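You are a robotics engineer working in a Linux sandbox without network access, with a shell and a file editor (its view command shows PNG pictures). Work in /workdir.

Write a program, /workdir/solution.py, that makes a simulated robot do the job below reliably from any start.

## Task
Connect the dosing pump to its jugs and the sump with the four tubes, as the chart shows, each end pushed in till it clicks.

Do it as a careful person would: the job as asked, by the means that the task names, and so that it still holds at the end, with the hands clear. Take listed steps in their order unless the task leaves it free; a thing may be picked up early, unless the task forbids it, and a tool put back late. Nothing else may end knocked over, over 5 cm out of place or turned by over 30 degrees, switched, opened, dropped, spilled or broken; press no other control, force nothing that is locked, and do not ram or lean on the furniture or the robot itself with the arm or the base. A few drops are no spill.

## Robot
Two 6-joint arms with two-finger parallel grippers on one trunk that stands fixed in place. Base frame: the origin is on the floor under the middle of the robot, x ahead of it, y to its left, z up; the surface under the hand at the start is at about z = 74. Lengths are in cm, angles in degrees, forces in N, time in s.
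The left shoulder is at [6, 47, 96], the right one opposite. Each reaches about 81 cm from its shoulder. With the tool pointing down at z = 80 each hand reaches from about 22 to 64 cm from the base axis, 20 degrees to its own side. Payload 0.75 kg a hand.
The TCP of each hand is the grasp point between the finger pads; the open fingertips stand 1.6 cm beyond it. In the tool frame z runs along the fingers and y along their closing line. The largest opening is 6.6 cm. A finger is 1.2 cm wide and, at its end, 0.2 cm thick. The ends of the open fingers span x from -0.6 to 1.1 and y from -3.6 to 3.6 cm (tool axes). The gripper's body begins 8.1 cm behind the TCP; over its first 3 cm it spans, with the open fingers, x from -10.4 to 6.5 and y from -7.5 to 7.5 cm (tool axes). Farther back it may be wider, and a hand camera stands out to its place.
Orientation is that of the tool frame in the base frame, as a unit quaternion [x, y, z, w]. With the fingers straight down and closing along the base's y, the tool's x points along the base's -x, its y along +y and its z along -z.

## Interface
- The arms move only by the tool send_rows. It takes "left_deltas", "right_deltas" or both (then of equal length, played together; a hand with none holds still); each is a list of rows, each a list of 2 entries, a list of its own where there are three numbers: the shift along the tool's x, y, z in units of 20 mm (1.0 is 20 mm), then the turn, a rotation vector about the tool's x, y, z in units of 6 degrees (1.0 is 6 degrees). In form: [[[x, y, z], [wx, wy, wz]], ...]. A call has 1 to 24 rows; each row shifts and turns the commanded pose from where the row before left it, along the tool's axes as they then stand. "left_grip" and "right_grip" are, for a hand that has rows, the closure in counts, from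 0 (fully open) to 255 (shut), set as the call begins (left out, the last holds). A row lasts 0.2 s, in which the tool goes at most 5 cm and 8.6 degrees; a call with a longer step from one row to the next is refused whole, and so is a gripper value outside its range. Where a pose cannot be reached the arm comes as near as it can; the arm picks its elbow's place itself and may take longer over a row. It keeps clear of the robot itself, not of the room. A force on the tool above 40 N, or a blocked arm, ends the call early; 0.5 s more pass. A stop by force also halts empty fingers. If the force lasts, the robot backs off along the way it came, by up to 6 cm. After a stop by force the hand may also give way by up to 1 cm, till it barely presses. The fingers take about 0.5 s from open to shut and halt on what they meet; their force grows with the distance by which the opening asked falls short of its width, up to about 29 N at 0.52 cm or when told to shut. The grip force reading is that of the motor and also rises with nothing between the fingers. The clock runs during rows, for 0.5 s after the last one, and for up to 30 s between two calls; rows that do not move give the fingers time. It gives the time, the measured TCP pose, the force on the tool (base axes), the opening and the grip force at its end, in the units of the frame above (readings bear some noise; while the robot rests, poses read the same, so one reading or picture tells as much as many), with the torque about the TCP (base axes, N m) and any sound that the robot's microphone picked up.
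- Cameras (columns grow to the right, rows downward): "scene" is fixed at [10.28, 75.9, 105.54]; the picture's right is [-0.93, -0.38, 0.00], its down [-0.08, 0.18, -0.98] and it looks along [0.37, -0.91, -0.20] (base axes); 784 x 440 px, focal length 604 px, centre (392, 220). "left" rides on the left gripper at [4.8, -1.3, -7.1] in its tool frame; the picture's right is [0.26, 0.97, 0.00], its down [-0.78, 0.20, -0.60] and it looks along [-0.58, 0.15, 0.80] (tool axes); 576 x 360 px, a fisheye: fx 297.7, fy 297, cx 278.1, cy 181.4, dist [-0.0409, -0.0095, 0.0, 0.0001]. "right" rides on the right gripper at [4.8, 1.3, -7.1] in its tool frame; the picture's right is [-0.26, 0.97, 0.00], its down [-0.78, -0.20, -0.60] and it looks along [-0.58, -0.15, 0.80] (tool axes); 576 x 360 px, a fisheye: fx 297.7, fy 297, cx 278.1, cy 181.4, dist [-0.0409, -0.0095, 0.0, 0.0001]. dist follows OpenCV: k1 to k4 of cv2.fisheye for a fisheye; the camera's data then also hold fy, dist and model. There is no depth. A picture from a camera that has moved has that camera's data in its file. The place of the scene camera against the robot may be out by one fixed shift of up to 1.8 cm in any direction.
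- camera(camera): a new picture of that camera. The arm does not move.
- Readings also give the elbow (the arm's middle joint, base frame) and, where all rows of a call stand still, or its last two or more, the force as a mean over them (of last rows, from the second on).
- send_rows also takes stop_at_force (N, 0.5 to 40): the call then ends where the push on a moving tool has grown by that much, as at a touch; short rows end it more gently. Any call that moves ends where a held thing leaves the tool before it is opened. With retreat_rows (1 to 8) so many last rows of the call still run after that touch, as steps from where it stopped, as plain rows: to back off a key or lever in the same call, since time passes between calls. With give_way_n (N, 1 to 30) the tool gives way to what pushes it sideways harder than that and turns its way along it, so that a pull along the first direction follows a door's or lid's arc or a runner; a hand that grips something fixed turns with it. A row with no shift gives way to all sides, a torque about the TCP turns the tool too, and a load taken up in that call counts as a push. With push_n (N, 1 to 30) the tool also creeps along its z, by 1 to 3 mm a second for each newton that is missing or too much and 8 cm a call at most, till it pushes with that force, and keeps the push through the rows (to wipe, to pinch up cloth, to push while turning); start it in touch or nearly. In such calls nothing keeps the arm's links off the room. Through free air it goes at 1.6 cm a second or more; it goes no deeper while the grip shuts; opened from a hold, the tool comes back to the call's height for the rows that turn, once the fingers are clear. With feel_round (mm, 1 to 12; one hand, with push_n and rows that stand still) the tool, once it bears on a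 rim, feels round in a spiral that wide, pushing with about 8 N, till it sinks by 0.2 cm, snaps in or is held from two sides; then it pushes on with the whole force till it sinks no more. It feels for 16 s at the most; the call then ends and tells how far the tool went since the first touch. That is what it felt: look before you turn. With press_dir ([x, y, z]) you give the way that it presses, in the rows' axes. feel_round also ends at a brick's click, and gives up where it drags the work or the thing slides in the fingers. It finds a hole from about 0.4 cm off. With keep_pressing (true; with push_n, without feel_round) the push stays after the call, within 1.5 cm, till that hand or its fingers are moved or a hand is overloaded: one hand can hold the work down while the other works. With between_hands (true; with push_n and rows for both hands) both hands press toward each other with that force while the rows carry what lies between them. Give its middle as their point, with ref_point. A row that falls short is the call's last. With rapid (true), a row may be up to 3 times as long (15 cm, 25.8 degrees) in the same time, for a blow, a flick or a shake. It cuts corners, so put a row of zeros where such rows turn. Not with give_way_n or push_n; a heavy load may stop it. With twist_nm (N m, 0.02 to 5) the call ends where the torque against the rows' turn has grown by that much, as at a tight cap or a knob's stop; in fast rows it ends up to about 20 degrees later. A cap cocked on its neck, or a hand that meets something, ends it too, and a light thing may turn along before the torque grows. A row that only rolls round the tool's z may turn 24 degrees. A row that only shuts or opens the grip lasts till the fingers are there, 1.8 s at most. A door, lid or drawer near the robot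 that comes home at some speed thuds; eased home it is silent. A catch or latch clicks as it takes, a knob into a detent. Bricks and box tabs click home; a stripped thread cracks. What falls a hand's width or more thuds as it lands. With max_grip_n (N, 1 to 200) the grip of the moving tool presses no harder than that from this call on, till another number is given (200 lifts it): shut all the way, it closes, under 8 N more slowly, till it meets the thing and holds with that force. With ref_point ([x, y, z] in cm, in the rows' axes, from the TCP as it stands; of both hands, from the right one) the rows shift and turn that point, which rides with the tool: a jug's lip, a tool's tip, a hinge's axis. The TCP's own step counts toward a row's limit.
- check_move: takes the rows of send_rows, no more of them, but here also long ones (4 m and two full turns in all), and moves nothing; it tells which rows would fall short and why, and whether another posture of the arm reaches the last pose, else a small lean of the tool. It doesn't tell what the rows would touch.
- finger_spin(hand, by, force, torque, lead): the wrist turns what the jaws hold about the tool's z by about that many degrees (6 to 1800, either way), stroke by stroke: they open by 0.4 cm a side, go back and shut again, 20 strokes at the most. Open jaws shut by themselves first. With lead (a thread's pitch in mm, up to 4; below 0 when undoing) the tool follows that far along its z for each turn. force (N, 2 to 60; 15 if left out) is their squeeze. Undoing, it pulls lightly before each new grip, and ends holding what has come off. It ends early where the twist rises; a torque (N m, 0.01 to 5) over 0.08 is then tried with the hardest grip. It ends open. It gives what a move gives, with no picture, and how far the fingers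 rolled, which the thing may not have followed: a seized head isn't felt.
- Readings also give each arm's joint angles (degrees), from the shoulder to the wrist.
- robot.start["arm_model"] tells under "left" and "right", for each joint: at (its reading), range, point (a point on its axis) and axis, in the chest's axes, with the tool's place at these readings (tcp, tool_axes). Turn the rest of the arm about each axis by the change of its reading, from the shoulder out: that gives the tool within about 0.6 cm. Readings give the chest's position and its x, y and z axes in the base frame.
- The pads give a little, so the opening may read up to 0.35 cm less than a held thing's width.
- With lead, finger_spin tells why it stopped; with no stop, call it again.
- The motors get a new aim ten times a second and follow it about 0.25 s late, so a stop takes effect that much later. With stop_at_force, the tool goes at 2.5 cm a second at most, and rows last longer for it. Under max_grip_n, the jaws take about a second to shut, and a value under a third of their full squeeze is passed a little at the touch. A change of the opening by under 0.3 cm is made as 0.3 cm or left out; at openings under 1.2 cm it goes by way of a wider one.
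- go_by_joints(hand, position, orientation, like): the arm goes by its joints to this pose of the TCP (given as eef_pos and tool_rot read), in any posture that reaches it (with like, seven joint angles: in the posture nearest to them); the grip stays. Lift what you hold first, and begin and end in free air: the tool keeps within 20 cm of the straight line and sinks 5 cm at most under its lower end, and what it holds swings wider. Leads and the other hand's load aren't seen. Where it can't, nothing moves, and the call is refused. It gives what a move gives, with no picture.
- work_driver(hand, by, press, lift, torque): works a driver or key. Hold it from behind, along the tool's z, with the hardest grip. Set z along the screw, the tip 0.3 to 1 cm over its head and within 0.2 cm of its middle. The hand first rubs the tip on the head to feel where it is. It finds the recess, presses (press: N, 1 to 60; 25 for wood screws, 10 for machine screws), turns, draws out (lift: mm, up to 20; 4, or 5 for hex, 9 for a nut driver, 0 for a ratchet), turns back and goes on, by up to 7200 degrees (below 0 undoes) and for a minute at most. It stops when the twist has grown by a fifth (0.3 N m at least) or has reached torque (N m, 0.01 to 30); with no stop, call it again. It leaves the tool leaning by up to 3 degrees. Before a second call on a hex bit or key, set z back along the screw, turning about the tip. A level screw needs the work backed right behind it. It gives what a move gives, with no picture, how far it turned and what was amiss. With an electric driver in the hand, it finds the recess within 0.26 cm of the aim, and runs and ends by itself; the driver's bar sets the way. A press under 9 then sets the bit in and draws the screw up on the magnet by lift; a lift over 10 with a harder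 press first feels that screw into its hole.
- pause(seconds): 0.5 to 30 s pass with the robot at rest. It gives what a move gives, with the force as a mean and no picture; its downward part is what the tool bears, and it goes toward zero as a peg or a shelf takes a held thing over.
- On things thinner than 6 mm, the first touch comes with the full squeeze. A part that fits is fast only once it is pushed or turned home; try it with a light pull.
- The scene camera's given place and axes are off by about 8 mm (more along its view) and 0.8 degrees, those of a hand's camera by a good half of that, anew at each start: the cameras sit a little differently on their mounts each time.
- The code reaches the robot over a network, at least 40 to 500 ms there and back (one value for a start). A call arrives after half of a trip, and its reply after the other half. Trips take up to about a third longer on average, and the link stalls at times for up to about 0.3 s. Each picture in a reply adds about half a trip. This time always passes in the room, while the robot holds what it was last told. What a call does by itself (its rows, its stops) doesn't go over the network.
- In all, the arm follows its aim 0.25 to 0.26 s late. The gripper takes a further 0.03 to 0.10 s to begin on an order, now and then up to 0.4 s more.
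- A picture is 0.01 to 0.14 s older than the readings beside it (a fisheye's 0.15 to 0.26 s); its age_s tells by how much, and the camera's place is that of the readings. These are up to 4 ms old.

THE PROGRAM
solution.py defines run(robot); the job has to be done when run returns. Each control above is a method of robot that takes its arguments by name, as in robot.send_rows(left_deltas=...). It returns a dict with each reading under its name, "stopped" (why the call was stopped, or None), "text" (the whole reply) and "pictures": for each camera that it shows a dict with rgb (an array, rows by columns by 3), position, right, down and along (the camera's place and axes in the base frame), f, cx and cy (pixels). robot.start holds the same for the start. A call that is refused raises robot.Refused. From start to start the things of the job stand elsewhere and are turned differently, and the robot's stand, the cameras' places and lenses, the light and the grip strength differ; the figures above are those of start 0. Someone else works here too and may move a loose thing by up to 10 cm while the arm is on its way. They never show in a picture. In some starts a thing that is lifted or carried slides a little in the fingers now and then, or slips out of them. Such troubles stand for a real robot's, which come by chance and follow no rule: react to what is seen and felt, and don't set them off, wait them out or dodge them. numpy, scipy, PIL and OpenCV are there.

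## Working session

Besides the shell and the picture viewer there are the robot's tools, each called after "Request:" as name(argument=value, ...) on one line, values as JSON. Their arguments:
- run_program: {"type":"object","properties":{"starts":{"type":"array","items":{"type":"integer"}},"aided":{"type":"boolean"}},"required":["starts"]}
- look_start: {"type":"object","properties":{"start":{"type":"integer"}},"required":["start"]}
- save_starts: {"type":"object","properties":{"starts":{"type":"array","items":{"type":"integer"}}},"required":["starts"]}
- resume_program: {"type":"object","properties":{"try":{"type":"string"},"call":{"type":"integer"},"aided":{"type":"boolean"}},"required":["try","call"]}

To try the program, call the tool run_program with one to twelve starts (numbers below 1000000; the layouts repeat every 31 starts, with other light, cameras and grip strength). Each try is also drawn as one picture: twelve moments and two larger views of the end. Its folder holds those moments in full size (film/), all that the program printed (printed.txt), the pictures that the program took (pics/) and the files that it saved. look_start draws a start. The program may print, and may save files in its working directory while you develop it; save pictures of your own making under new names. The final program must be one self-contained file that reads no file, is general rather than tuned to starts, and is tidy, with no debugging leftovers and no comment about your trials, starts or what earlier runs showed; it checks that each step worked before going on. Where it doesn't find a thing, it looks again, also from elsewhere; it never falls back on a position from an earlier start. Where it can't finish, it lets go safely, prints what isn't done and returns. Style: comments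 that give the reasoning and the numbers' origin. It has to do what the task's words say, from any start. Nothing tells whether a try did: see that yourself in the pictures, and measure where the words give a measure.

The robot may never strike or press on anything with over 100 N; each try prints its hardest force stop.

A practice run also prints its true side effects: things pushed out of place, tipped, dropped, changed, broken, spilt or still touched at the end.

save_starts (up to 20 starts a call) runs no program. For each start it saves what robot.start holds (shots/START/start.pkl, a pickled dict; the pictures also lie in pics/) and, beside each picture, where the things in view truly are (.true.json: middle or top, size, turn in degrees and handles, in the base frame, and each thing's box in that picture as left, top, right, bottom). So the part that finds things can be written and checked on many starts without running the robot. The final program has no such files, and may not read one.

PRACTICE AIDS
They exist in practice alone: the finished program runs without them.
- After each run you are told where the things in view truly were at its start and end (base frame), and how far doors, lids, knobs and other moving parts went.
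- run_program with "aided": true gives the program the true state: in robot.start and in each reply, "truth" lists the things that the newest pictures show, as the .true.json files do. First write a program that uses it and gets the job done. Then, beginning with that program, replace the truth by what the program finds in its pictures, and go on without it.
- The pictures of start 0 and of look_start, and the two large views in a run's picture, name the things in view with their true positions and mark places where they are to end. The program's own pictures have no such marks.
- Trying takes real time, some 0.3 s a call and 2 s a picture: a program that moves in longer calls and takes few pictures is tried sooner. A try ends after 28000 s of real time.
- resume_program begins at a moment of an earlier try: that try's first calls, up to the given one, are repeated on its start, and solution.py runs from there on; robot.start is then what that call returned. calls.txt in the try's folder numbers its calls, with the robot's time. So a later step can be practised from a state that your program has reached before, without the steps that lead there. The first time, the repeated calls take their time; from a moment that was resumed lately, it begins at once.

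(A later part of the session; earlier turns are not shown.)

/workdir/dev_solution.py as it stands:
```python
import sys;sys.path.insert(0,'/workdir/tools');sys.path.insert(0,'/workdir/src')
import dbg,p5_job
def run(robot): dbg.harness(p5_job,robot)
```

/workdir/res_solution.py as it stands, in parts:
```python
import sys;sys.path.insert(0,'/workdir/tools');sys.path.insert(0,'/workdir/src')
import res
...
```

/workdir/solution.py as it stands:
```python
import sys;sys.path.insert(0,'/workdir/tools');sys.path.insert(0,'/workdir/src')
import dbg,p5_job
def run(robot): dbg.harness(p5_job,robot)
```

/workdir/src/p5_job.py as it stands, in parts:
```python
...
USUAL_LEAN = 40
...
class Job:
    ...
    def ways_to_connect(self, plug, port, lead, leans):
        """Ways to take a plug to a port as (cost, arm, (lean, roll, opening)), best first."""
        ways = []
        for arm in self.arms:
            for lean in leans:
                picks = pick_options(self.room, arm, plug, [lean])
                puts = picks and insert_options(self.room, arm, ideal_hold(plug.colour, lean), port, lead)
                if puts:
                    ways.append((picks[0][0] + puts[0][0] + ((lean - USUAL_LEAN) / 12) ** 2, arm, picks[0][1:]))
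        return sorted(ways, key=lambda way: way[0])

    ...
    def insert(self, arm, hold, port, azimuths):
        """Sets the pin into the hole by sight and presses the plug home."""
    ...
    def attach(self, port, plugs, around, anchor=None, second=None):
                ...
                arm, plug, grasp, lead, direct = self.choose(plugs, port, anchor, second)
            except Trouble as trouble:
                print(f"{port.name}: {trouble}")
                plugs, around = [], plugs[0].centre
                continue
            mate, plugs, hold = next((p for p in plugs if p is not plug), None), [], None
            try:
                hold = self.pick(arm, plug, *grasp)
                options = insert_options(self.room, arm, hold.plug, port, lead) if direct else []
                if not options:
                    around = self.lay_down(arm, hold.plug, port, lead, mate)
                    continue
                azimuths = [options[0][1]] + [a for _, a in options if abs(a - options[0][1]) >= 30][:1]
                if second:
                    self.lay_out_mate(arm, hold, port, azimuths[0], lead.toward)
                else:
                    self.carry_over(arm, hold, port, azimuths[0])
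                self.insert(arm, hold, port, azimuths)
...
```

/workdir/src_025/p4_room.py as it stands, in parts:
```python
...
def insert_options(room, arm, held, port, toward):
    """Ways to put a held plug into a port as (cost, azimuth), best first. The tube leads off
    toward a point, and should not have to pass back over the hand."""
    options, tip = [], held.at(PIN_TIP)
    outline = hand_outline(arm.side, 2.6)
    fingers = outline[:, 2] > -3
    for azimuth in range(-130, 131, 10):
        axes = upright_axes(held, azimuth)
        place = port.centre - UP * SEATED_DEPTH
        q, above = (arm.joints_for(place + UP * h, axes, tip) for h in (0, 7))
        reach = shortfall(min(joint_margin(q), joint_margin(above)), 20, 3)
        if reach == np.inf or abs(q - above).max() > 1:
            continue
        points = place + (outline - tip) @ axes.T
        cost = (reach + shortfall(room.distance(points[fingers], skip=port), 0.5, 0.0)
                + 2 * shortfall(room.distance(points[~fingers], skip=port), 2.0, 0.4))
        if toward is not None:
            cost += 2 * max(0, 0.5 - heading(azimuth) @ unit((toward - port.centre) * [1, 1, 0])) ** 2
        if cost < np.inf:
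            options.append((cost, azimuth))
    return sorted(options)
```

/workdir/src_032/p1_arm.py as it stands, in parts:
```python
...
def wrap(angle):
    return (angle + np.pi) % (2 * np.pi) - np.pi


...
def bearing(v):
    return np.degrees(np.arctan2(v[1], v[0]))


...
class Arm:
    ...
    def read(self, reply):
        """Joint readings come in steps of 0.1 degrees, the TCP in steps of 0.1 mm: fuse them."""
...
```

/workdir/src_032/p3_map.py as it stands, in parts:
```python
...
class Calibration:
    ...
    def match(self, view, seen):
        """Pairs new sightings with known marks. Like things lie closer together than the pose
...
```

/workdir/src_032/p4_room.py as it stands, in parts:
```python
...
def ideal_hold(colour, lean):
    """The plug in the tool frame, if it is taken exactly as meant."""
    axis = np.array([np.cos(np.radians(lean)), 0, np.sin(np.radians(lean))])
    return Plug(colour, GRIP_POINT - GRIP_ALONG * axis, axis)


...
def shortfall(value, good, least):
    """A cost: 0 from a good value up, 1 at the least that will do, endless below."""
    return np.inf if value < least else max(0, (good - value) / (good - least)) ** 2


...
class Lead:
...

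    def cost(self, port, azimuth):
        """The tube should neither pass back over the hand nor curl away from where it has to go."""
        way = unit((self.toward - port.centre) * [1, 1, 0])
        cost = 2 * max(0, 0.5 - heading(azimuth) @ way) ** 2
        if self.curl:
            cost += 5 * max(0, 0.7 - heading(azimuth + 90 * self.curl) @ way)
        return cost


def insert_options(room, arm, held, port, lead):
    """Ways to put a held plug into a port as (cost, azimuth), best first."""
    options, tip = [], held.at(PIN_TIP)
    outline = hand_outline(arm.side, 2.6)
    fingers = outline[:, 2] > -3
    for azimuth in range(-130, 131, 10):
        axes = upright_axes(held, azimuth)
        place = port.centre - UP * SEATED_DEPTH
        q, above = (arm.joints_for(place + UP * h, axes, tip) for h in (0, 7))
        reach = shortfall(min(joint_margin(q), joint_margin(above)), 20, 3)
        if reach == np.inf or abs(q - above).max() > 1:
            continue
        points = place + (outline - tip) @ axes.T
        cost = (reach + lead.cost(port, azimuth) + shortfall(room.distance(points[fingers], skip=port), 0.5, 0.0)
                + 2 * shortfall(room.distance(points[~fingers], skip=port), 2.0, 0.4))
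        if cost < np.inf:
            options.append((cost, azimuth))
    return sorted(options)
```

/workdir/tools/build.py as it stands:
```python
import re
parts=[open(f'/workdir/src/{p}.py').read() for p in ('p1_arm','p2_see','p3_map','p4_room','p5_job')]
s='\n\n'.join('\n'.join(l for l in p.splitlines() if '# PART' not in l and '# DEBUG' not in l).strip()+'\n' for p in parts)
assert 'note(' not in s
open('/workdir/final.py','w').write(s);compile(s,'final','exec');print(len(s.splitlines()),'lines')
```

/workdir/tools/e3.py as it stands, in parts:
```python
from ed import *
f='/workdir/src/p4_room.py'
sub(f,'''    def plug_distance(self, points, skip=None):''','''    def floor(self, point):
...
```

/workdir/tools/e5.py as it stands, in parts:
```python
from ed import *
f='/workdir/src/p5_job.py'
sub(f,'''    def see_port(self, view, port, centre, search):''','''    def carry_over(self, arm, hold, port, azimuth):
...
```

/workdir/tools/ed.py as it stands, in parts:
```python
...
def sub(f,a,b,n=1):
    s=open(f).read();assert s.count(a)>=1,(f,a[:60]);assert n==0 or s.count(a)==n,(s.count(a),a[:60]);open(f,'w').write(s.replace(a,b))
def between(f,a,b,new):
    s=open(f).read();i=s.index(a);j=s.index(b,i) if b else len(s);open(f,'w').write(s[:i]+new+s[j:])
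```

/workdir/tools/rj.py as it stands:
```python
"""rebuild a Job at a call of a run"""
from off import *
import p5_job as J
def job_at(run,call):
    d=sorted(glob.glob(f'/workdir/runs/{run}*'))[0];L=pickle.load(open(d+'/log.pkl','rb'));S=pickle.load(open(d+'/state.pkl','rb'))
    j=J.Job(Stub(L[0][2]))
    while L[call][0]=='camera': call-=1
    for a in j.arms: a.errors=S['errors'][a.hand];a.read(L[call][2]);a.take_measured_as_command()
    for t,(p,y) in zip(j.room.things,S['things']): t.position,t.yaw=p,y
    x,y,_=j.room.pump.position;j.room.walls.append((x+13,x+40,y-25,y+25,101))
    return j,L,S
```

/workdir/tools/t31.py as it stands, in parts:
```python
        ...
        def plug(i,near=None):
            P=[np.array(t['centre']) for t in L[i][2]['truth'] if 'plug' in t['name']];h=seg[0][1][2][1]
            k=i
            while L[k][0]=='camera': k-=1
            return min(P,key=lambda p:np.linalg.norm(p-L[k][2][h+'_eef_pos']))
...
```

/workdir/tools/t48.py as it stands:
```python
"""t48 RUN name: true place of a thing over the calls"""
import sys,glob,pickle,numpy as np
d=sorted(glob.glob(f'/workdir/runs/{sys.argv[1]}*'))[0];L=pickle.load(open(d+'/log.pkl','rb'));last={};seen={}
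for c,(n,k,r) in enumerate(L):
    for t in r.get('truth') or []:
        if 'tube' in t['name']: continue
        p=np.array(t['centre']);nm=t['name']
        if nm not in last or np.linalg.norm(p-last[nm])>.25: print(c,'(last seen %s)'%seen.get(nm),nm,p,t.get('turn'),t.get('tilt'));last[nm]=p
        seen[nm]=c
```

```bash
cd /workdir/tools; cat t30.py; cat > /tmp/e2.py <<'EOF'
import sys;sys.path.insert(0,'/workdir/tools')
from ed import *
J='/workdir/src/p5_job.py';R='/workdir/src/p4_room.py'
between(R,'''    def cost(self, port, azimuth):''','''def insert_options''','''    def rank(self, options, port, roll):
        """Sorts ways to put the plug in, if it was taken with that roll. The tube should not pass
        back over the hand. It should curl 10 to 40 degrees past its place of rest, on the side
        away from the hand: bent the other way, its arch falls over."""
        way, ranked = bearing(self.toward - port.centre), []
        for cost, azimuth in options:
            cost += 2 * max(0, 0.5 - np.cos(np.radians(azimuth - way))) ** 2
            if self.curl:
                past = 90 + self.curl * np.degrees(wrap(np.radians(azimuth + roll - way)))
                cost += min((max(0, abs(past - 25) - 15) / 20) ** 2, 8)
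            ranked.append((cost, azimuth))
        return sorted(ranked)


''')
sub(R,'''def insert_options(room, arm, held, port, lead):
    """Ways to put a held plug into a port as (cost, azimuth), best first."""''','''def insert_options(room, arm, held, port):
    """Ways to put a held plug into a port as (cost, azimuth)."""''')
sub(R,'''        cost = (reach + lead.cost(port, azimuth) + shortfall(''','''        cost = (reach + shortfall(''')
sub(R,'''            options.append((cost, azimuth))
    return sorted(options)''','''            options.append((cost, azimuth))
    return options''')
sub(J,'''ideal_hold(plug.colour, lean), port, lead)
                if puts:
                    ways.append((picks[0][0] + puts[0][0] + ((lean - USUAL_LEAN) / 12) ** 2, arm, picks[0][1:]))
''','''ideal_hold(plug.colour, lean), port)
                if puts:
                    cost, grasp = min((cost + lead.rank(puts, port, grasp[1])[0][0], grasp) for cost, *grasp in picks)
                    ways.append((cost + ((lean - USUAL_LEAN) / 12) ** 2, arm, grasp))
''')
sub(J,'''                options = insert_options(self.room, arm, hold.plug, port, lead) if direct else []
                if not options:''','''                options = lead.rank(insert_options(self.room, arm, hold.plug, port), port, grasp[1])
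                if not (direct and options):''')
EOF
python t30.py > /tmp/before.txt 2>&1; head -50 /tmp/before.txt
```

```text
"""choose() for each tube right after the survey, from saved surveys"""
from off import *
import p5_job as J,time
from rj import job_at
for run in sys.argv[1].split(','):
    j,L,S=job_at(run,50);P=[n for n in S['notes'] if n[1][0]=='plugs'][0][1][1]
    j.room.plugs=[J.Plug(c,p,J.heading(b)) for c,p,b in P]
    for first,second,plugs in j.plan():
        j.room.plugs=[p for p in j.room.plugs if p not in plugs];t=time.time()
        arm,plug,grasp,lead,direct=j.choose(plugs,first,None,second)
        o=J.insert_options(j.room,arm,J.ideal_hold(plug.colour,grasp[0]),first,lead)
        print(run,first.name,first.centre[:2],arm.hand,plug.centre[:2],'h%.0f'%J.bearing(plug.axis),grasp,'curl',lead.curl,lead.toward[:2],direct,o[:1],'%.1fs'%(time.time()-t));first.taken=second.taken=True
Traceback (most recent call last):
  File "/workdir/tools/t30.py", line 5, in <module>
    for run in sys.argv[1].split(','):
               ~~~~~~~~^^^
IndexError: list index out of range
```

```bash
cd /workdir/tools; RUNS=$(ls -d ../runs/032_* ../runs/030_* | xargs -n1 basename | paste -sd,); echo $RUNS; time python t30.py $RUNS > /tmp/before.txt 2>&1; python /tmp/e2.py; sed -i 's/o=J.insert_options(j.room,arm,J.ideal_hold(plug.colour,grasp\[0\]),first,lead)/o=lead.rank(J.insert_options(j.room,arm,J.ideal_hold(plug.colour,grasp[0]),first),first,grasp[1])/' t30.py; time python t30.py $RUNS > /tmp/after.txt 2>&1; tail -3 /tmp/before.txt /tmp/after.txt
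```

```text
030_start160,030_start166,030_start203,030_start216,030_start217,030_start218,030_start219,030_start220,030_start222,030_start227,030_start228,030_start99,032_start230,032_start231,032_start232,032_start233,032_start235,032_start236,032_start237,032_start238,032_start239,032_start240,032_start241,032_start242
real	3m17.056s
user	3m14.185s
sys	0m0.889s

real	3m13.220s
user	3m12.171s
sys	0m0.618s
tail: option used in invalid context -- 3
```

```bash
cd /workdir/tools; cat > /tmp/cmp.py <<'EOF'
import re
A=open('/tmp/before.txt').read().splitlines();B=open('/tmp/after.txt').read().splitlines()
print(len(A),len(B))
def key(l):
    l=l.replace('np.float64','').replace('np.int64','')
    m=re.match(r'(\S+) (.*?) \[.*?\] (left|right) \[(.*?)\] h(\S+) [\(\[](.*?)[\)\]] curl (\S+) \[(.*?)\] (True|False) (.*) \S+$',l)
    return m.groups() if m else l
n=0
for a,b in zip(A,B):
    a,b=key(a),key(b)
    az=lambda s:re.findall(r'-?\d+\.?\d*',s)
    if a[:-1]!=b[:-1] or az(a[-1])[1:]!=az(b[-1])[1:]:
        n+=1
        f=lambda k:'%s %s c%s %s n%s'%(k[2][0],k[5],k[6][:2],k[8][0],az(k[9])[1:])
        print(a[0][-3:],a[1],'|',f(a),'->',f(b),'PLUG' if a[3]!=b[3] else '','REST' if a[7]!=b[7] else '')
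print(n)
EOF
python /tmp/cmp.py
```

```text
96 96
160 calcium jug | l 40, -24, 2.0 c-1 T n['-120'] -> l 33, -17, 2.4 c-1 T n['-110']  
216 sump A | r 40, 24, 2.0 c1. T n['110'] -> r 40, 24, 2.0 c1. T n['100']  
220 buffer jug | l 40, 0, 3.2 c-1 T n['-80'] -> l 40, -10, 2.4 c-1 T n['-80']  
222 calcium jug | l 40, -24, 2.0 c-1 T n['-120'] -> l 40, -24, 2.0 c-1 T n['-110']  
227 sump B | r 40, -17, 2.4 c1. T n['100'] -> r 40, -17, 2.4 c1. T n['110']  
235 sump B | r 40, -17, 2.4 c1. T n['100'] -> r 40, -17, 2.4 c1. T n['110']  
241 calcium jug | l 40, 0, 3.2 c-1 T n['-100'] -> l 40, 0, 3.2 c-1 T n['-110']  
7
```

```bash
cd /workdir; cp dev_solution.py solution.py; cd tools && python build.py
```

```text
1809 lines
```

Request:
run_program(starts=[243,244,245,246,252,253,255,256,257,258,259,260], aided=true)

```text
start 243: the program ran to its end; ended at 773 s after 384 calls; force stops 0; side effects: none; picture: runs/033_start243/film.png
truly, at the start (base frame, cm): red dosing tube middle [39.3, -0.3, 74.4]; red tube plug middle [41.3, -11.8, 74.8], turned 24.0 degrees; red tube plug middle [45.6, -10.1, 74.8], turned -161.0 degrees; blue dosing tube middle [29.3, 6.4, 74.4]; blue tube plug middle [31.8, -5.0, 74.8], turned -158.0 degrees; blue tube plug middle [36.0, -3.2, 74.8], turned 26.0 degrees; red dosing tube middle [35.2, -25.0, 74.4]; red tube plug middle [29.9, -14.6, 74.8], turned 18.0 degrees; red tube plug middle [34.3, -13.4, 74.8], turned -166.0 degrees; blue dosing tube middle [45.1, -29.4, 74.4]; blue tube plug middle [42.2, -18.0, 74.8], turned -179.0 degrees; blue tube plug middle [46.8, -17.8, 74.8], turned 6.0 degrees; nano sump middle [56.1, -37.4, 79.3], turned -103.0 degrees; buffer jug middle [52.1, 3.2, 79.9], turned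 -84.0 degrees; calcium jug middle [52.4, 16.5, 79.9], turned -74.0 degrees; twin dosing pump middle [57.5, -13.9, 78.0], turned -98.0 degrees
truly, at the end (base frame, cm): red dosing tube middle [54.9, 4.1, 93.4]; red tube plug middle [49.5, 15.6, 85.7], turned 107.0 degrees; red tube plug middle [54.8, -6.6, 83.2], turned -117.0 degrees; blue dosing tube middle [56.0, -6.4, 91.9]; blue tube plug middle [49.2, 2.8, 85.7], turned 70.0 degrees; blue tube plug middle [53.6, -16.1, 83.2], turned -88.0 degrees; red dosing tube middle [56.5, -20.0, 93.6]; red tube plug middle [52.9, -31.3, 85.7], turned 107.0 degrees; red tube plug middle [54.2, -10.8, 83.1], turned -38.0 degrees; blue dosing tube middle [55.9, -27.8, 93.6]; blue tube plug middle [51.5, -37.5, 85.7], turned 99.0 degrees; blue tube plug middle [53.1, -20.3, 83.2], turned -40.0 degrees; nano sump middle [56.1, -37.4, 79.3], turned -103.0 degrees
calls 385 taken 8 t 1158 cpu 32

start 244: the program ran to its end; ended at 707 s after 405 calls; force stops 0; side effects: none; picture: runs/033_start244/film.png
truly, at the start (base frame, cm): red dosing tube middle [39.8, 7.1, 74.4]; red tube plug middle [38.0, -4.4, 74.8], turned 5.0 degrees; red tube plug middle [42.6, -4.2, 74.8], turned -180.0 degrees; blue dosing tube middle [29.6, 14.0, 74.4]; blue tube plug middle [25.1, 3.2, 74.8], turned 167.0 degrees; blue tube plug middle [29.6, 2.3, 74.8], turned -9.0 degrees; red dosing tube middle [26.8, -33.4, 74.4]; red tube plug middle [26.7, -21.7, 74.8], turned -9.0 degrees; red tube plug middle [31.2, -22.6, 74.8], turned 167.0 degrees; blue dosing tube middle [38.0, -19.5, 74.4]; blue tube plug middle [29.6, -11.4, 74.8], turned -147.0 degrees; blue tube plug middle [33.4, -8.8, 74.8], turned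 38.0 degrees; nano sump middle [52.0, -26.7, 79.3], turned -86.0 degrees; buffer jug middle [48.3, 12.0, 79.9], turned -85.0 degrees; twin dosing pump middle [51.1, -4.0, 78.0], turned -91.0 degrees; calcium jug middle [48.7, 25.2, 79.9], turned -102.0 degrees
truly, at the end (base frame, cm): red dosing tube middle [48.6, 13.5, 93.5]; red tube plug middle [45.7, 25.8, 85.7], turned 62.0 degrees; red tube plug middle [47.7, 3.0, 83.1], turned -123.0 degrees; blue dosing tube middle [50.8, 2.2, 92.7]; blue tube plug middle [45.3, 11.7, 85.8], turned 88.0 degrees; blue tube plug middle [47.5, -6.6, 83.1], turned -86.0 degrees; red dosing tube middle [50.2, -10.3, 93.5]; red tube plug middle [47.1, -21.8, 85.8], turned 124.0 degrees; red tube plug middle [47.6, -1.3, 83.1], turned -35.0 degrees; blue dosing tube middle [49.9, -18.0, 94.3]; blue tube plug middle [47.6, -28.2, 85.8], turned 110.0 degrees; blue tube plug middle [47.4, -10.9, 83.2], turned -22.0 degrees; calcium jug middle [48.7, 25.2, 79.9], turned -102.0 degrees; nano sump middle [52.0, -26.7, 79.3], turned -86.0 degrees
calls 406 taken 8 t 1116 cpu 33

start 245: the program ran to its end; ended at 798 s after 464 calls; force stops 0; side effects: none; picture: runs/033_start245/film.png
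truly, at the start (base frame, cm): red dosing tube middle [42.9, 12.2, 74.3]; red tube plug middle [39.5, 1.3, 74.8], turned -9.0 degrees; red tube plug middle [44.1, 0.5, 74.8], turned 168.0 degrees; blue dosing tube middle [33.8, 19.2, 74.4]; blue tube plug middle [28.8, 8.6, 74.8], turned 164.0 degrees; blue tube plug middle [33.2, 7.5, 74.8], turned -12.0 degrees; red dosing tube middle [32.1, -33.0, 74.4]; red tube plug middle [31.3, -21.3, 74.8], turned -6.0 degrees; red tube plug middle [35.9, -22.0, 74.8], turned -78.0 degrees; blue dosing tube middle [35.2, -20.4, 74.4]; blue tube plug middle [34.9, -8.7, 74.8], turned 167.0 degrees; blue tube plug middle [39.4, -9.5, 74.8], turned -7.0 degrees; nano sump middle [53.7, -27.7, 79.3], turned -89.0 degrees; twin dosing pump middle [52.3, -5.3, 78.0], turned -89.0 degrees; buffer jug middle [51.3, 11.7, 79.9], turned -93.0 degrees; calcium jug middle [54.5, 24.0, 79.9], turned -90.0 degrees
truly, at the end (base frame, cm): red dosing tube middle [52.7, 11.4, 92.8]; red tube plug middle [51.5, 24.0, 85.7], turned 70.0 degrees; red tube plug middle [48.0, 1.2, 83.2], turned -98.0 degrees; blue dosing tube middle [52.6, 1.0, 92.2]; blue tube plug middle [48.3, 11.8, 85.7], turned 70.0 degrees; blue tube plug middle [48.3, -8.3, 83.2], turned -89.0 degrees; blue dosing tube middle [48.4, -19.9, 94.7]; nano sump middle [53.7, -27.7, 79.3], turned -89.0 degrees
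calls 465 taken 8 t 1252 cpu 43

start 246: the program ran to its end; ended at 732 s after 434 calls; force stops 0; side effects: none; picture: runs/033_start246/film.png
truly, at the start (base frame, cm): red dosing tube middle [44.1, 14.6, 74.6]; red tube plug middle [39.1, 4.3, 74.8], turned -8.0 degrees; red tube plug middle [43.5, 3.0, 74.8], turned -14.0 degrees; blue dosing tube middle [38.3, 26.6, 74.3]; blue tube plug middle [37.4, 14.9, 74.8], turned -175.0 degrees; blue tube plug middle [42.0, 15.5, 74.8], turned 17.0 degrees; red dosing tube middle [37.9, -27.7, 74.3]; red tube plug middle [37.1, -16.1, 74.8], turned 2.0 degrees; red tube plug middle [41.7, -16.6, 74.8], turned 129.0 degrees; blue dosing tube middle [38.6, -16.2, 74.6]; blue tube plug middle [37.8, -4.4, 74.8], turned 148.0 degrees; blue tube plug middle [41.7, -6.8, 74.8], turned -29.0 degrees; nano sump middle [56.1, -25.0, 79.3], turned -90.0 degrees; twin dosing pump middle [54.2, -0.2, 78.0], turned -97.0 degrees; buffer jug middle [55.4, 17.6, 79.9], turned -93.0 degrees
truly, at the end (base frame, cm): red dosing tube middle [57.9, 16.0, 93.1]; red tube plug middle [58.5, 28.6, 85.8], turned 61.0 degrees; red tube plug middle [51.3, 7.0, 83.2], turned -117.0 degrees; blue dosing tube middle [55.2, 6.1, 92.8]; blue tube plug middle [52.4, 17.8, 85.7], turned 83.0 degrees; blue tube plug middle [50.3, -2.5, 83.1], turned -153.0 degrees; red dosing tube middle [53.6, -7.3, 93.6]; red tube plug middle [50.8, 2.8, 83.1], turned -23.0 degrees; blue dosing tube middle [48.6, -13.7, 93.8]; blue tube plug middle [51.6, -26.2, 85.7], turned 98.0 degrees
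calls 435 taken 8 t 1173 cpu 37

start 252: the program ran to its end; ended at 685 s after 395 calls; force stops 0; side effects: none; picture: runs/033_start252/film.png
truly, at the start (base frame, cm): red dosing tube middle [35.8, 27.4, 74.4]; red tube plug middle [36.5, 15.8, 74.8], turned 17.0 degrees; red tube plug middle [41.0, 16.9, 74.8], turned -168.0 degrees; blue dosing tube middle [28.0, 33.3, 74.4]; blue tube plug middle [28.1, 21.6, 74.8], turned -170.0 degrees; blue tube plug middle [32.6, 22.6, 74.8], turned 14.0 degrees; red dosing tube middle [29.2, -3.6, 74.4]; red tube plug middle [24.0, 6.9, 74.8], turned 17.0 degrees; red tube plug middle [28.5, 8.1, 74.8], turned -167.0 degrees; blue dosing tube middle [31.5, -15.7, 74.5]; blue tube plug middle [33.6, -4.1, 74.8], turned -109.0 degrees; blue tube plug middle [38.1, -6.1, 74.8], turned 155.0 degrees; nano sump middle [51.3, -19.3, 79.3], turned -97.0 degrees; twin dosing pump middle [50.2, 6.2, 78.0], turned -93.0 degrees; buffer jug middle [51.7, 22.4, 79.9], turned -93.0 degrees; calcium jug middle [50.5, 34.1, 79.9], turned -93.0 degrees
truly, at the end (base frame, cm): red dosing tube middle [50.0, 22.7, 93.4]; red tube plug middle [47.5, 34.3, 85.8], turned 69.0 degrees; red tube plug middle [46.8, 13.2, 83.1], turned -123.0 degrees; blue dosing tube middle [51.0, 11.7, 93.5]; blue tube plug middle [48.7, 22.6, 85.8], turned 89.0 degrees; blue tube plug middle [46.3, 3.6, 83.2], turned -121.0 degrees; red dosing tube middle [49.7, -1.2, 93.5]; red tube plug middle [47.5, -13.5, 85.7], turned 98.0 degrees; red tube plug middle [46.6, 8.9, 83.1], turned -21.0 degrees; blue dosing tube middle [48.7, -8.9, 94.2]; blue tube plug middle [46.6, -19.9, 85.7], turned 99.0 degrees; blue tube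 plug middle [46.1, -0.7, 83.1], turned -27.0 degrees; calcium jug middle [50.5, 34.1, 79.9], turned -93.0 degrees
calls 396 taken 8 t 1061 cpu 34

start 253: the program ran to its end; ended at 722 s after 415 calls; force stops 0; side effects: none; picture: runs/033_start253/film.png
truly, at the start (base frame, cm): red dosing tube middle [29.0, -1.5, 74.3]; red tube plug middle [25.3, -12.9, 74.8], turned 13.0 degrees; red tube plug middle [29.7, -11.9, 74.8], turned -168.0 degrees; blue dosing tube middle [22.8, 13.2, 74.4]; blue tube plug middle [22.6, 1.5, 74.8], turned -171.0 degrees; blue tube plug middle [27.1, 2.3, 74.8], turned -172.0 degrees; red dosing tube middle [26.2, -44.5, 74.4]; red tube plug middle [22.1, -33.6, 74.8], turned 11.0 degrees; red tube plug middle [26.6, -32.8, 74.8], turned -172.0 degrees; blue dosing tube middle [35.9, -34.4, 74.4]; blue tube plug middle [29.4, -24.6, 74.8], turned -160.0 degrees; blue tube plug middle [33.6, -22.9, 74.8], turned 25.0 degrees; buffer jug middle [42.2, 1.7, 79.9], turned -89.0 degrees; twin dosing pump middle [43.5, -15.9, 78.0], turned -96.0 degrees; calcium jug middle [45.9, 13.1, 79.9], turned -95.0 degrees; nano sump middle [47.1, -38.3, 79.3], turned -90.0 degrees
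truly, at the end (base frame, cm): red dosing tube middle [39.8, 1.2, 93.7]; red tube plug middle [42.9, 13.3, 85.8], turned 50.0 degrees; red tube plug middle [40.6, -8.7, 83.1], turned 131.0 degrees; blue dosing tube middle [43.7, -8.6, 92.2]; blue tube plug middle [39.2, 1.6, 85.8], turned 95.0 degrees; blue tube plug middle [39.6, -18.2, 83.1], turned -44.0 degrees; red dosing tube middle [37.3, -25.0, 82.5]; red tube plug middle [40.1, -12.9, 83.2], turned 32.0 degrees; red tube plug middle [42.6, -33.1, 85.8], turned -114.0 degrees; blue dosing tube middle [43.6, -29.3, 94.4]; blue tube plug middle [42.6, -39.5, 85.7], turned 78.0 degrees; blue tube plug middle [39.2, -22.5, 83.2], turned -27.0 degrees; nano sump middle [47.1, -38.3, 79.3], turned -90.0 degrees; twin dosing pump middle [43.5, -15.9, 78.0], turned -96.0 degrees
calls 416 taken 8 t 1165 cpu 45

start 255: the program ran to its end; ended at 646 s after 383 calls; force stops 0; side effects: none; picture: runs/033_start255/film.png
truly, at the start (base frame, cm): red dosing tube middle [44.4, 20.9, 74.4]; red tube plug middle [39.9, 10.1, 74.8], turned -9.0 degrees; red tube plug middle [44.4, 9.2, 74.8], turned 166.0 degrees; blue dosing tube middle [27.3, 21.6, 74.3]; blue tube plug middle [31.5, 10.7, 74.8], turned -147.0 degrees; blue tube plug middle [35.4, 13.2, 74.8], turned -147.0 degrees; red dosing tube middle [43.1, -11.7, 74.4]; red tube plug middle [35.0, -3.3, 74.8], turned 35.0 degrees; red tube plug middle [38.9, -0.8, 74.8], turned -149.0 degrees; blue dosing tube middle [45.6, -20.0, 74.5]; blue tube plug middle [41.0, -9.5, 74.8], turned 9.0 degrees; blue tube plug middle [45.4, -8.2, 74.8], turned 16.0 degrees; nano sump middle [55.7, -25.8, 79.3], turned -97.0 degrees; twin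 dosing pump middle [56.0, -0.3, 78.0], turned -98.0 degrees; buffer jug middle [55.3, 16.2, 79.9], turned -84.0 degrees; calcium jug middle [59.2, 28.8, 79.9], turned -82.0 degrees
truly, at the end (base frame, cm): red dosing tube middle [57.2, 16.5, 93.7]; red tube plug middle [56.2, 28.4, 85.7], turned 102.0 degrees; red tube plug middle [53.4, 7.0, 83.2], turned -106.0 degrees; blue dosing tube middle [56.8, 5.4, 92.5]; blue tube plug middle [52.3, 15.8, 85.8], turned 71.0 degrees; blue tube plug middle [52.1, -2.5, 83.2], turned -156.0 degrees; red dosing tube middle [55.8, -8.2, 93.3]; red tube plug middle [51.8, -20.1, 85.7], turned 108.0 degrees; red tube plug middle [52.9, 2.8, 83.2], turned -24.0 degrees; blue dosing tube middle [54.0, -14.7, 92.2]; blue tube plug middle [51.0, -26.4, 85.7], turned 79.0 degrees; blue tube plug middle [51.5, -6.7, 83.1], turned -55.0 degrees
calls 384 taken 8 t 1028 cpu 35

start 256: the program ran to its end; ended at 845 s after 449 calls; force stops 0; side effects: none; picture: runs/033_start256/film.png
truly, at the start (base frame, cm): red dosing tube middle [39.9, 10.5, 74.3]; red tube plug middle [36.0, -0.8, 74.8], turned 13.0 degrees; red tube plug middle [40.4, 0.1, 74.8], turned -169.0 degrees; blue dosing tube middle [29.6, 21.7, 74.4]; blue tube plug middle [33.6, 10.7, 74.8], turned -150.0 degrees; blue tube plug middle [37.5, 13.1, 74.8], turned -155.0 degrees; red dosing tube middle [34.3, -28.2, 74.4]; red tube plug middle [30.3, -17.2, 74.8], turned 10.0 degrees; red tube plug middle [34.9, -16.5, 74.8], turned -173.0 degrees; blue dosing tube middle [43.6, -27.0, 74.4]; blue tube plug middle [42.4, -15.4, 74.8], turned 173.0 degrees; blue tube plug middle [46.9, -15.8, 74.8], turned -2.0 degrees; buffer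 jug middle [52.7, 16.3, 79.9], turned -84.0 degrees; twin dosing pump middle [54.1, 0.2, 78.0], turned -93.0 degrees; calcium jug middle [56.0, 29.6, 79.9], turned -98.0 degrees; nano sump middle [56.9, -22.1, 79.3], turned -82.0 degrees
truly, at the end (base frame, cm): red dosing tube middle [53.2, 17.3, 93.5]; red tube plug middle [53.1, 29.9, 85.8], turned 61.0 degrees; red tube plug middle [50.8, 7.4, 83.2], turned -157.0 degrees; blue dosing tube middle [54.3, 5.8, 93.0]; blue tube plug middle [49.7, 16.0, 85.7], turned 82.0 degrees; blue tube plug middle [50.3, -2.2, 83.2], turned -153.0 degrees; red dosing tube middle [53.8, -5.8, 93.8]; red tube plug middle [51.8, -17.5, 85.7], turned 109.0 degrees; blue dosing tube middle [53.9, -13.4, 94.2]; blue tube plug middle [52.6, -23.9, 85.7], turned 107.0 degrees
calls 450 taken 8 t 1325 cpu 43

start 257: the program ran to its end; ended at 713 s after 403 calls; force stops 0; side effects: none; picture: runs/033_start257/film.png
truly, at the start (base frame, cm): red dosing tube middle [45.5, 9.6, 74.3]; red tube plug middle [40.7, 0.3, 74.8], turned -35.0 degrees; red tube plug middle [44.5, -2.4, 74.8], turned 144.0 degrees; blue dosing tube middle [29.2, 6.9, 74.4]; blue tube plug middle [29.0, -4.8, 74.8], turned -171.0 degrees; blue tube plug middle [33.5, -4.0, 74.8], turned 13.0 degrees; red dosing tube middle [32.9, -26.9, 74.4]; red tube plug middle [29.7, -15.6, 74.8], turned 6.0 degrees; red tube plug middle [34.3, -15.3, 74.8], turned -177.0 degrees; blue dosing tube middle [42.8, -24.6, 74.4]; blue tube plug middle [40.4, -13.2, 74.8], turned 178.0 degrees; blue tube plug middle [45.0, -13.1, 74.8], turned 3.0 degrees; buffer jug middle [53.5, 11.1, 79.9], turned -97.0 degrees; calcium jug middle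 [51.8, 23.0, 79.9], turned -91.0 degrees; twin dosing pump middle [54.1, -5.7, 78.0], turned -96.0 degrees; nano sump middle [53.4, -28.9, 79.3], turned -83.0 degrees
truly, at the end (base frame, cm): red dosing tube middle [52.8, 12.4, 92.7]; red tube plug middle [48.9, 23.0, 85.8], turned 71.0 degrees; red tube plug middle [51.3, 1.6, 83.1], turned -149.0 degrees; blue dosing tube middle [54.1, 0.6, 93.2]; blue tube plug middle [50.5, 11.5, 85.7], turned 66.0 degrees; blue tube plug middle [50.3, -7.9, 83.1], turned -138.0 degrees; red dosing tube middle [51.7, -12.5, 93.6]; red tube plug middle [48.3, -24.2, 85.7], turned 131.0 degrees; red tube plug middle [50.9, -2.6, 83.1], turned -23.0 degrees; blue dosing tube middle [52.0, -20.1, 94.4]; blue tube plug middle [49.1, -30.6, 85.8], turned 86.0 degrees; blue tube plug middle [49.8, -12.2, 83.2], turned -26.0 degrees; nano sump middle [53.4, -28.9, 79.3], turned -83.0 degrees; calcium jug middle [51.9, 23.0, 79.9], turned -91.0 degrees
calls 404 taken 8 t 1093 cpu 41

start 258: the program ran to its end; ended at 672 s after 399 calls; force stops 0; side effects: none; picture: runs/033_start258/film.png
truly, at the start (base frame, cm): red dosing tube middle [32.2, 2.6, 74.4]; red tube plug middle [30.8, -8.9, 74.8], turned 5.0 degrees; red tube plug middle [34.9, -8.7, 74.8], turned 178.0 degrees; blue dosing tube middle [32.6, 14.7, 74.4]; blue tube plug middle [26.9, 4.0, 74.8], turned 151.0 degrees; blue tube plug middle [33.7, 3.0, 74.8], turned -98.0 degrees; red dosing tube middle [26.2, -31.5, 74.4]; red tube plug middle [23.6, -20.1, 74.8], turned 3.0 degrees; red tube plug middle [28.2, -20.0, 74.8], turned 179.0 degrees; blue dosing tube middle [41.7, -25.4, 74.4]; blue tube plug middle [37.5,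 -14.5, 74.8], turned -172.0 degrees; blue tube plug middle [42.0, -13.7, 74.8], turned 13.0 degrees; nano sump middle [51.7, -34.3, 79.3], turned -89.0 degrees; buffer jug middle [47.3, 6.9, 79.9], turned -101.0 degrees; calcium jug middle [49.5, 19.0, 79.9], turned -90.0 degrees; twin dosing pump middle [51.9, -11.2, 78.0], turned -101.0 degrees
truly, at the end (base frame, cm): red dosing tube middle [50.4, 6.9, 93.4]; red tube plug middle [46.5, 19.0, 85.8], turned 74.0 degrees; red tube plug middle [49.6, -3.7, 83.1], turned -156.0 degrees; blue dosing tube middle [50.5, -2.7, 92.3]; blue tube plug middle [44.4, 7.5, 85.7], turned 103.0 degrees; blue tube plug middle [47.9, -13.2, 83.2], turned -86.0 degrees; red dosing tube middle [50.6, -17.5, 93.6]; red tube plug middle [47.2, -29.1, 85.7], turned 119.0 degrees; red tube plug middle [48.8, -7.9, 83.2], turned -38.0 degrees; blue dosing tube middle [50.0, -25.3, 94.2]; blue tube plug middle [47.3, -35.5, 85.7], turned 88.0 degrees; blue tube plug middle [47.1, -17.4, 83.2], turned -50.0 degrees; nano sump middle [51.7, -34.3, 79.3], turned -90.0 degrees; calcium jug middle [49.5, 19.0, 79.9], turned -90.0 degrees
calls 400 taken 8 t 1093 cpu 32

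start 259: the program ran to its end; ended at 835 s after 420 calls; force stops 0; side effects: none; picture: runs/033_start259/film.png
truly, at the start (base frame, cm): red dosing tube middle [31.7, 0.1, 74.4]; red tube plug middle [33.6, -11.4, 74.8], turned 24.0 degrees; red tube plug middle [37.9, -9.8, 74.8], turned -161.0 degrees; blue dosing tube middle [22.7, 10.5, 74.3]; blue tube plug middle [23.1, -1.2, 74.8], turned -168.0 degrees; blue tube plug middle [27.6, -0.1, 74.8], turned 16.0 degrees; red dosing tube middle [27.7, -22.8, 74.4]; red tube plug middle [25.2, -11.4, 74.8], turned 3.0 degrees; red tube plug middle [29.8, -11.3, 74.8], turned 179.0 degrees; blue dosing tube middle [34.6, -36.1, 74.4]; blue tube plug middle [34.7, -24.4, 74.8], turned 166.0 degrees; blue tube plug middle [39.2, -25.4, 74.8], turned -9.0 degrees; buffer jug middle [49.0, 6.0, 79.9], turned -105.0 degrees; calcium jug middle [49.3, 19.4, 79.9], turned -85.0 degrees; twin dosing pump middle [49.4, -10.8, 78.0], turned -92.0 degrees; nano sump middle [52.8, -35.5, 79.3], turned -94.0 degrees
truly, at the end (base frame, cm): red dosing tube middle [45.7, 6.0, 87.6]; red tube plug middle [46.3, 19.1, 85.7], turned 68.0 degrees; red tube plug middle [46.0, -3.8, 83.1], turned -142.0 degrees; blue dosing tube middle [44.2, -2.4, 84.2]; blue tube plug middle [45.7, -13.3, 83.2], turned 153.0 degrees; blue tube plug middle [46.1, 6.7, 85.7], turned 103.0 degrees; red dosing tube middle [51.0, -17.8, 93.0]; red tube plug middle [48.7, -29.9, 85.8], turned 128.0 degrees; red tube plug middle [45.9, -8.0, 83.1], turned -26.0 degrees; blue dosing tube middle [50.2, -24.5, 91.8]; blue tube plug middle [48.2, -36.3, 85.7], turned 100.0 degrees; blue tube plug middle [45.6, -17.6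, 83.1], turned -38.0 degrees; nano sump middle [52.8, -35.5, 79.3], turned -94.0 degrees; calcium jug middle [49.3, 19.4, 79.9], turned -85.0 degrees
calls 421 taken 8 t 1296 cpu 50

start 260: the program ran to its end; ended at 685 s after 384 calls; force stops 0; side effects: none; picture: runs/033_start260/film.png
truly, at the start (base frame, cm): red dosing tube middle [42.3, 18.6, 74.4]; red tube plug middle [39.4, 7.3, 74.8], turned -5.0 degrees; red tube plug middle [43.9, 7.0, 74.8], turned 175.0 degrees; blue dosing tube middle [37.3, 10.5, 74.4]; blue tube plug middle [39.3, -1.0, 74.8], turned -160.0 degrees; blue tube plug middle [43.6, 0.7, 74.8], turned 24.0 degrees; red dosing tube middle [31.7, -24.7, 74.4]; red tube plug middle [32.4, -13.0, 74.8], turned -13.0 degrees; red tube plug middle [36.9, -14.2, 74.8], turned 163.0 degrees; blue dosing tube middle [42.0, -19.6, 74.4]; blue tube plug middle [39.7, -8.1, 74.8], turned 178.0 degrees; blue tube plug middle [44.3, -8.1, 74.8], turned 3.0 degrees; buffer jug middle [51.4, 18.2, 79.9], turned -93.0 degrees; twin dosing pump middle [53.4, 1.2, 78.0], turned -84.0 degrees; nano sump middle [55.6, -23.2, 79.3], turned -87.0 degrees; calcium jug middle [56.1, 30.5, 79.9], turned -86.0 degrees
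truly, at the end (base frame, cm): red dosing tube middle [53.5, 17.7, 93.3]; red tube plug middle [53.1, 30.2, 85.8], turned 94.0 degrees; red tube plug middle [49.0, 7.7, 83.1], turned -93.0 degrees; blue dosing tube middle [53.1, 7.4, 93.0]; blue tube plug middle [48.5, 18.4, 85.7], turned 91.0 degrees; blue tube plug middle [50.1, -1.8, 83.1], turned -153.0 degrees; red dosing tube middle [52.7, -6.1, 93.6]; red tube plug middle [50.9, -18.2, 85.8], turned 109.0 degrees; red tube plug middle [49.5, 3.5, 83.1], turned -24.0 degrees; blue dosing tube middle [53.1, -13.7, 94.1]; blue tube plug middle [51.2, -24.6, 85.7], turned 128.0 degrees; blue tube plug middle [50.5, -6.0, 83.1], turned -22.0 degrees
calls 385 taken 8 t 1080 cpu 34
```

```bash
cd /workdir/tools; python notes.py 033 | grep -E "^##|P:|DETOUR|SHOULDER|@|lay\(" | cut -c1-200; python t48.py 033 | tail -20
```

```text
## 033_start243
   384 P: All eight plugs clicked home.
## 033_start244
50 buffer jug L c1.1 (25,4) h-99 dip1 40 -10 curl-1 held.79 n-70 d-160 <3:.12 5:.12 7:.12> @-0.20 0 <3:.12 5:.12 7:.14> @0.20 0 <19:.61 19:-1.12!>
   405 P: All eight plugs clicked home.
## 033_start245
133 calcium jug L c5.0 (40,2) h-98 dip-0 0 0 curl-1 DETOUR held.80 lay(36,1)
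283 pump A out R c0.9 (33,-20) h-137 dip32 33 0 held.59 n0 <3:.07 5:.07 7:.09> @-0.20 0 <19:.85 22:-1.07!>
   337 P: sump B: the plug does not lie as it did
   402 P: pump B out: the plug lies askew in the fingers
413 pump B out R c2.0 (43,-21) h-153 dip54 33 24 held.65 n0 <3:.07 5:.08 7:.09> @-0.20 0 <19:.56 19:.98!>
   464 P: All eight plugs clicked home.
## 033_start246
   272 P: pump A out: the plug lies askew in the fingers
   295 P: pump A out: the plug lies askew in the fingers
   345 P: sump B: the plug does not lie as it did
   434 P: All eight plugs clicked home.
## 033_start252
344 pump B out R c0.7 (32,-15) h-143 dip33 40 0 held.49 n0 <3:0.01 5:.00 7:.00> @-0.20 0 <19:.47 19:.86!>
   395 P: All eight plugs clicked home.
## 033_start253
50 buffer jug R c6.5 (23,2) h-78 dip-0 0 -17 curl-1 DETOUR held.73 lay(26,8)
   81 P: buffer jug: the hand met something on its way down
   415 P: All eight plugs clicked home.
## 033_start255
   295 P: sump B: the plug does not lie as it did
   383 P: All eight plugs clicked home.
## 033_start256
   191 P: pump A in: the plug is not in the fingers
   206 P: pump A in: the plug does not lie as it did
   221 P: pump A in: the plug does not lie as it did
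   231 P: pump A in: the plug does not lie as it did
352 sump B R c0.9 (42,-16) h83 dip0 40 0 curl1. held.73 n110 d170 <19:-1.17 19:-1.19 19:-1.21> SHOULDER <19:.52 19:.88!>
   449 P: All eight plugs clicked home.
## 033_start257
132 calcium jug R c4.8 (41,1) h-123 dip0 -10 0 curl-1 DETOUR held.68 lay(38,-2)
   403 P: All eight plugs clicked home.
## 033_start258
50 buffer jug L c0.2 (27,5) h-110 dip0 40 0 curl-1 held.82 n-80 d-160 <25:.96 25:.91 25:.99> SHOULDER <16:.53 19:.94!>
   399 P: All eight plugs clicked home.
## 033_start259
50 buffer jug L c6.8 (23,-0) h-74 dip1 0 -17 curl-1 DETOUR held.68 lay(26,5)
116 pump B in R c4.6 (28,-8) h-147 dip-14 10 0 DETOUR held.54 lay(26,-5)
   420 P: All eight plugs clicked home.
## 033_start260
131 calcium jug L c4.8 (40,8) h-92 dip0 0 0 curl-1 DETOUR
   133 P: calcium jug: the plug does not lie as it did
   384 P: All eight plugs clicked home.
0 (last seen None) nano sump [ 56.1 -37.4  79.3] None 0
0 (last seen None) buffer jug [52.1  3.2 79.9] None 0
0 (last seen None) calcium jug [52.4 16.5 79.9] None 0
0 (last seen None) twin dosing pump [ 57.5 -13.9  78. ] None 0
15 (last seen None) tubing chart [ 79.8 -23.3  87.3] None 0
```

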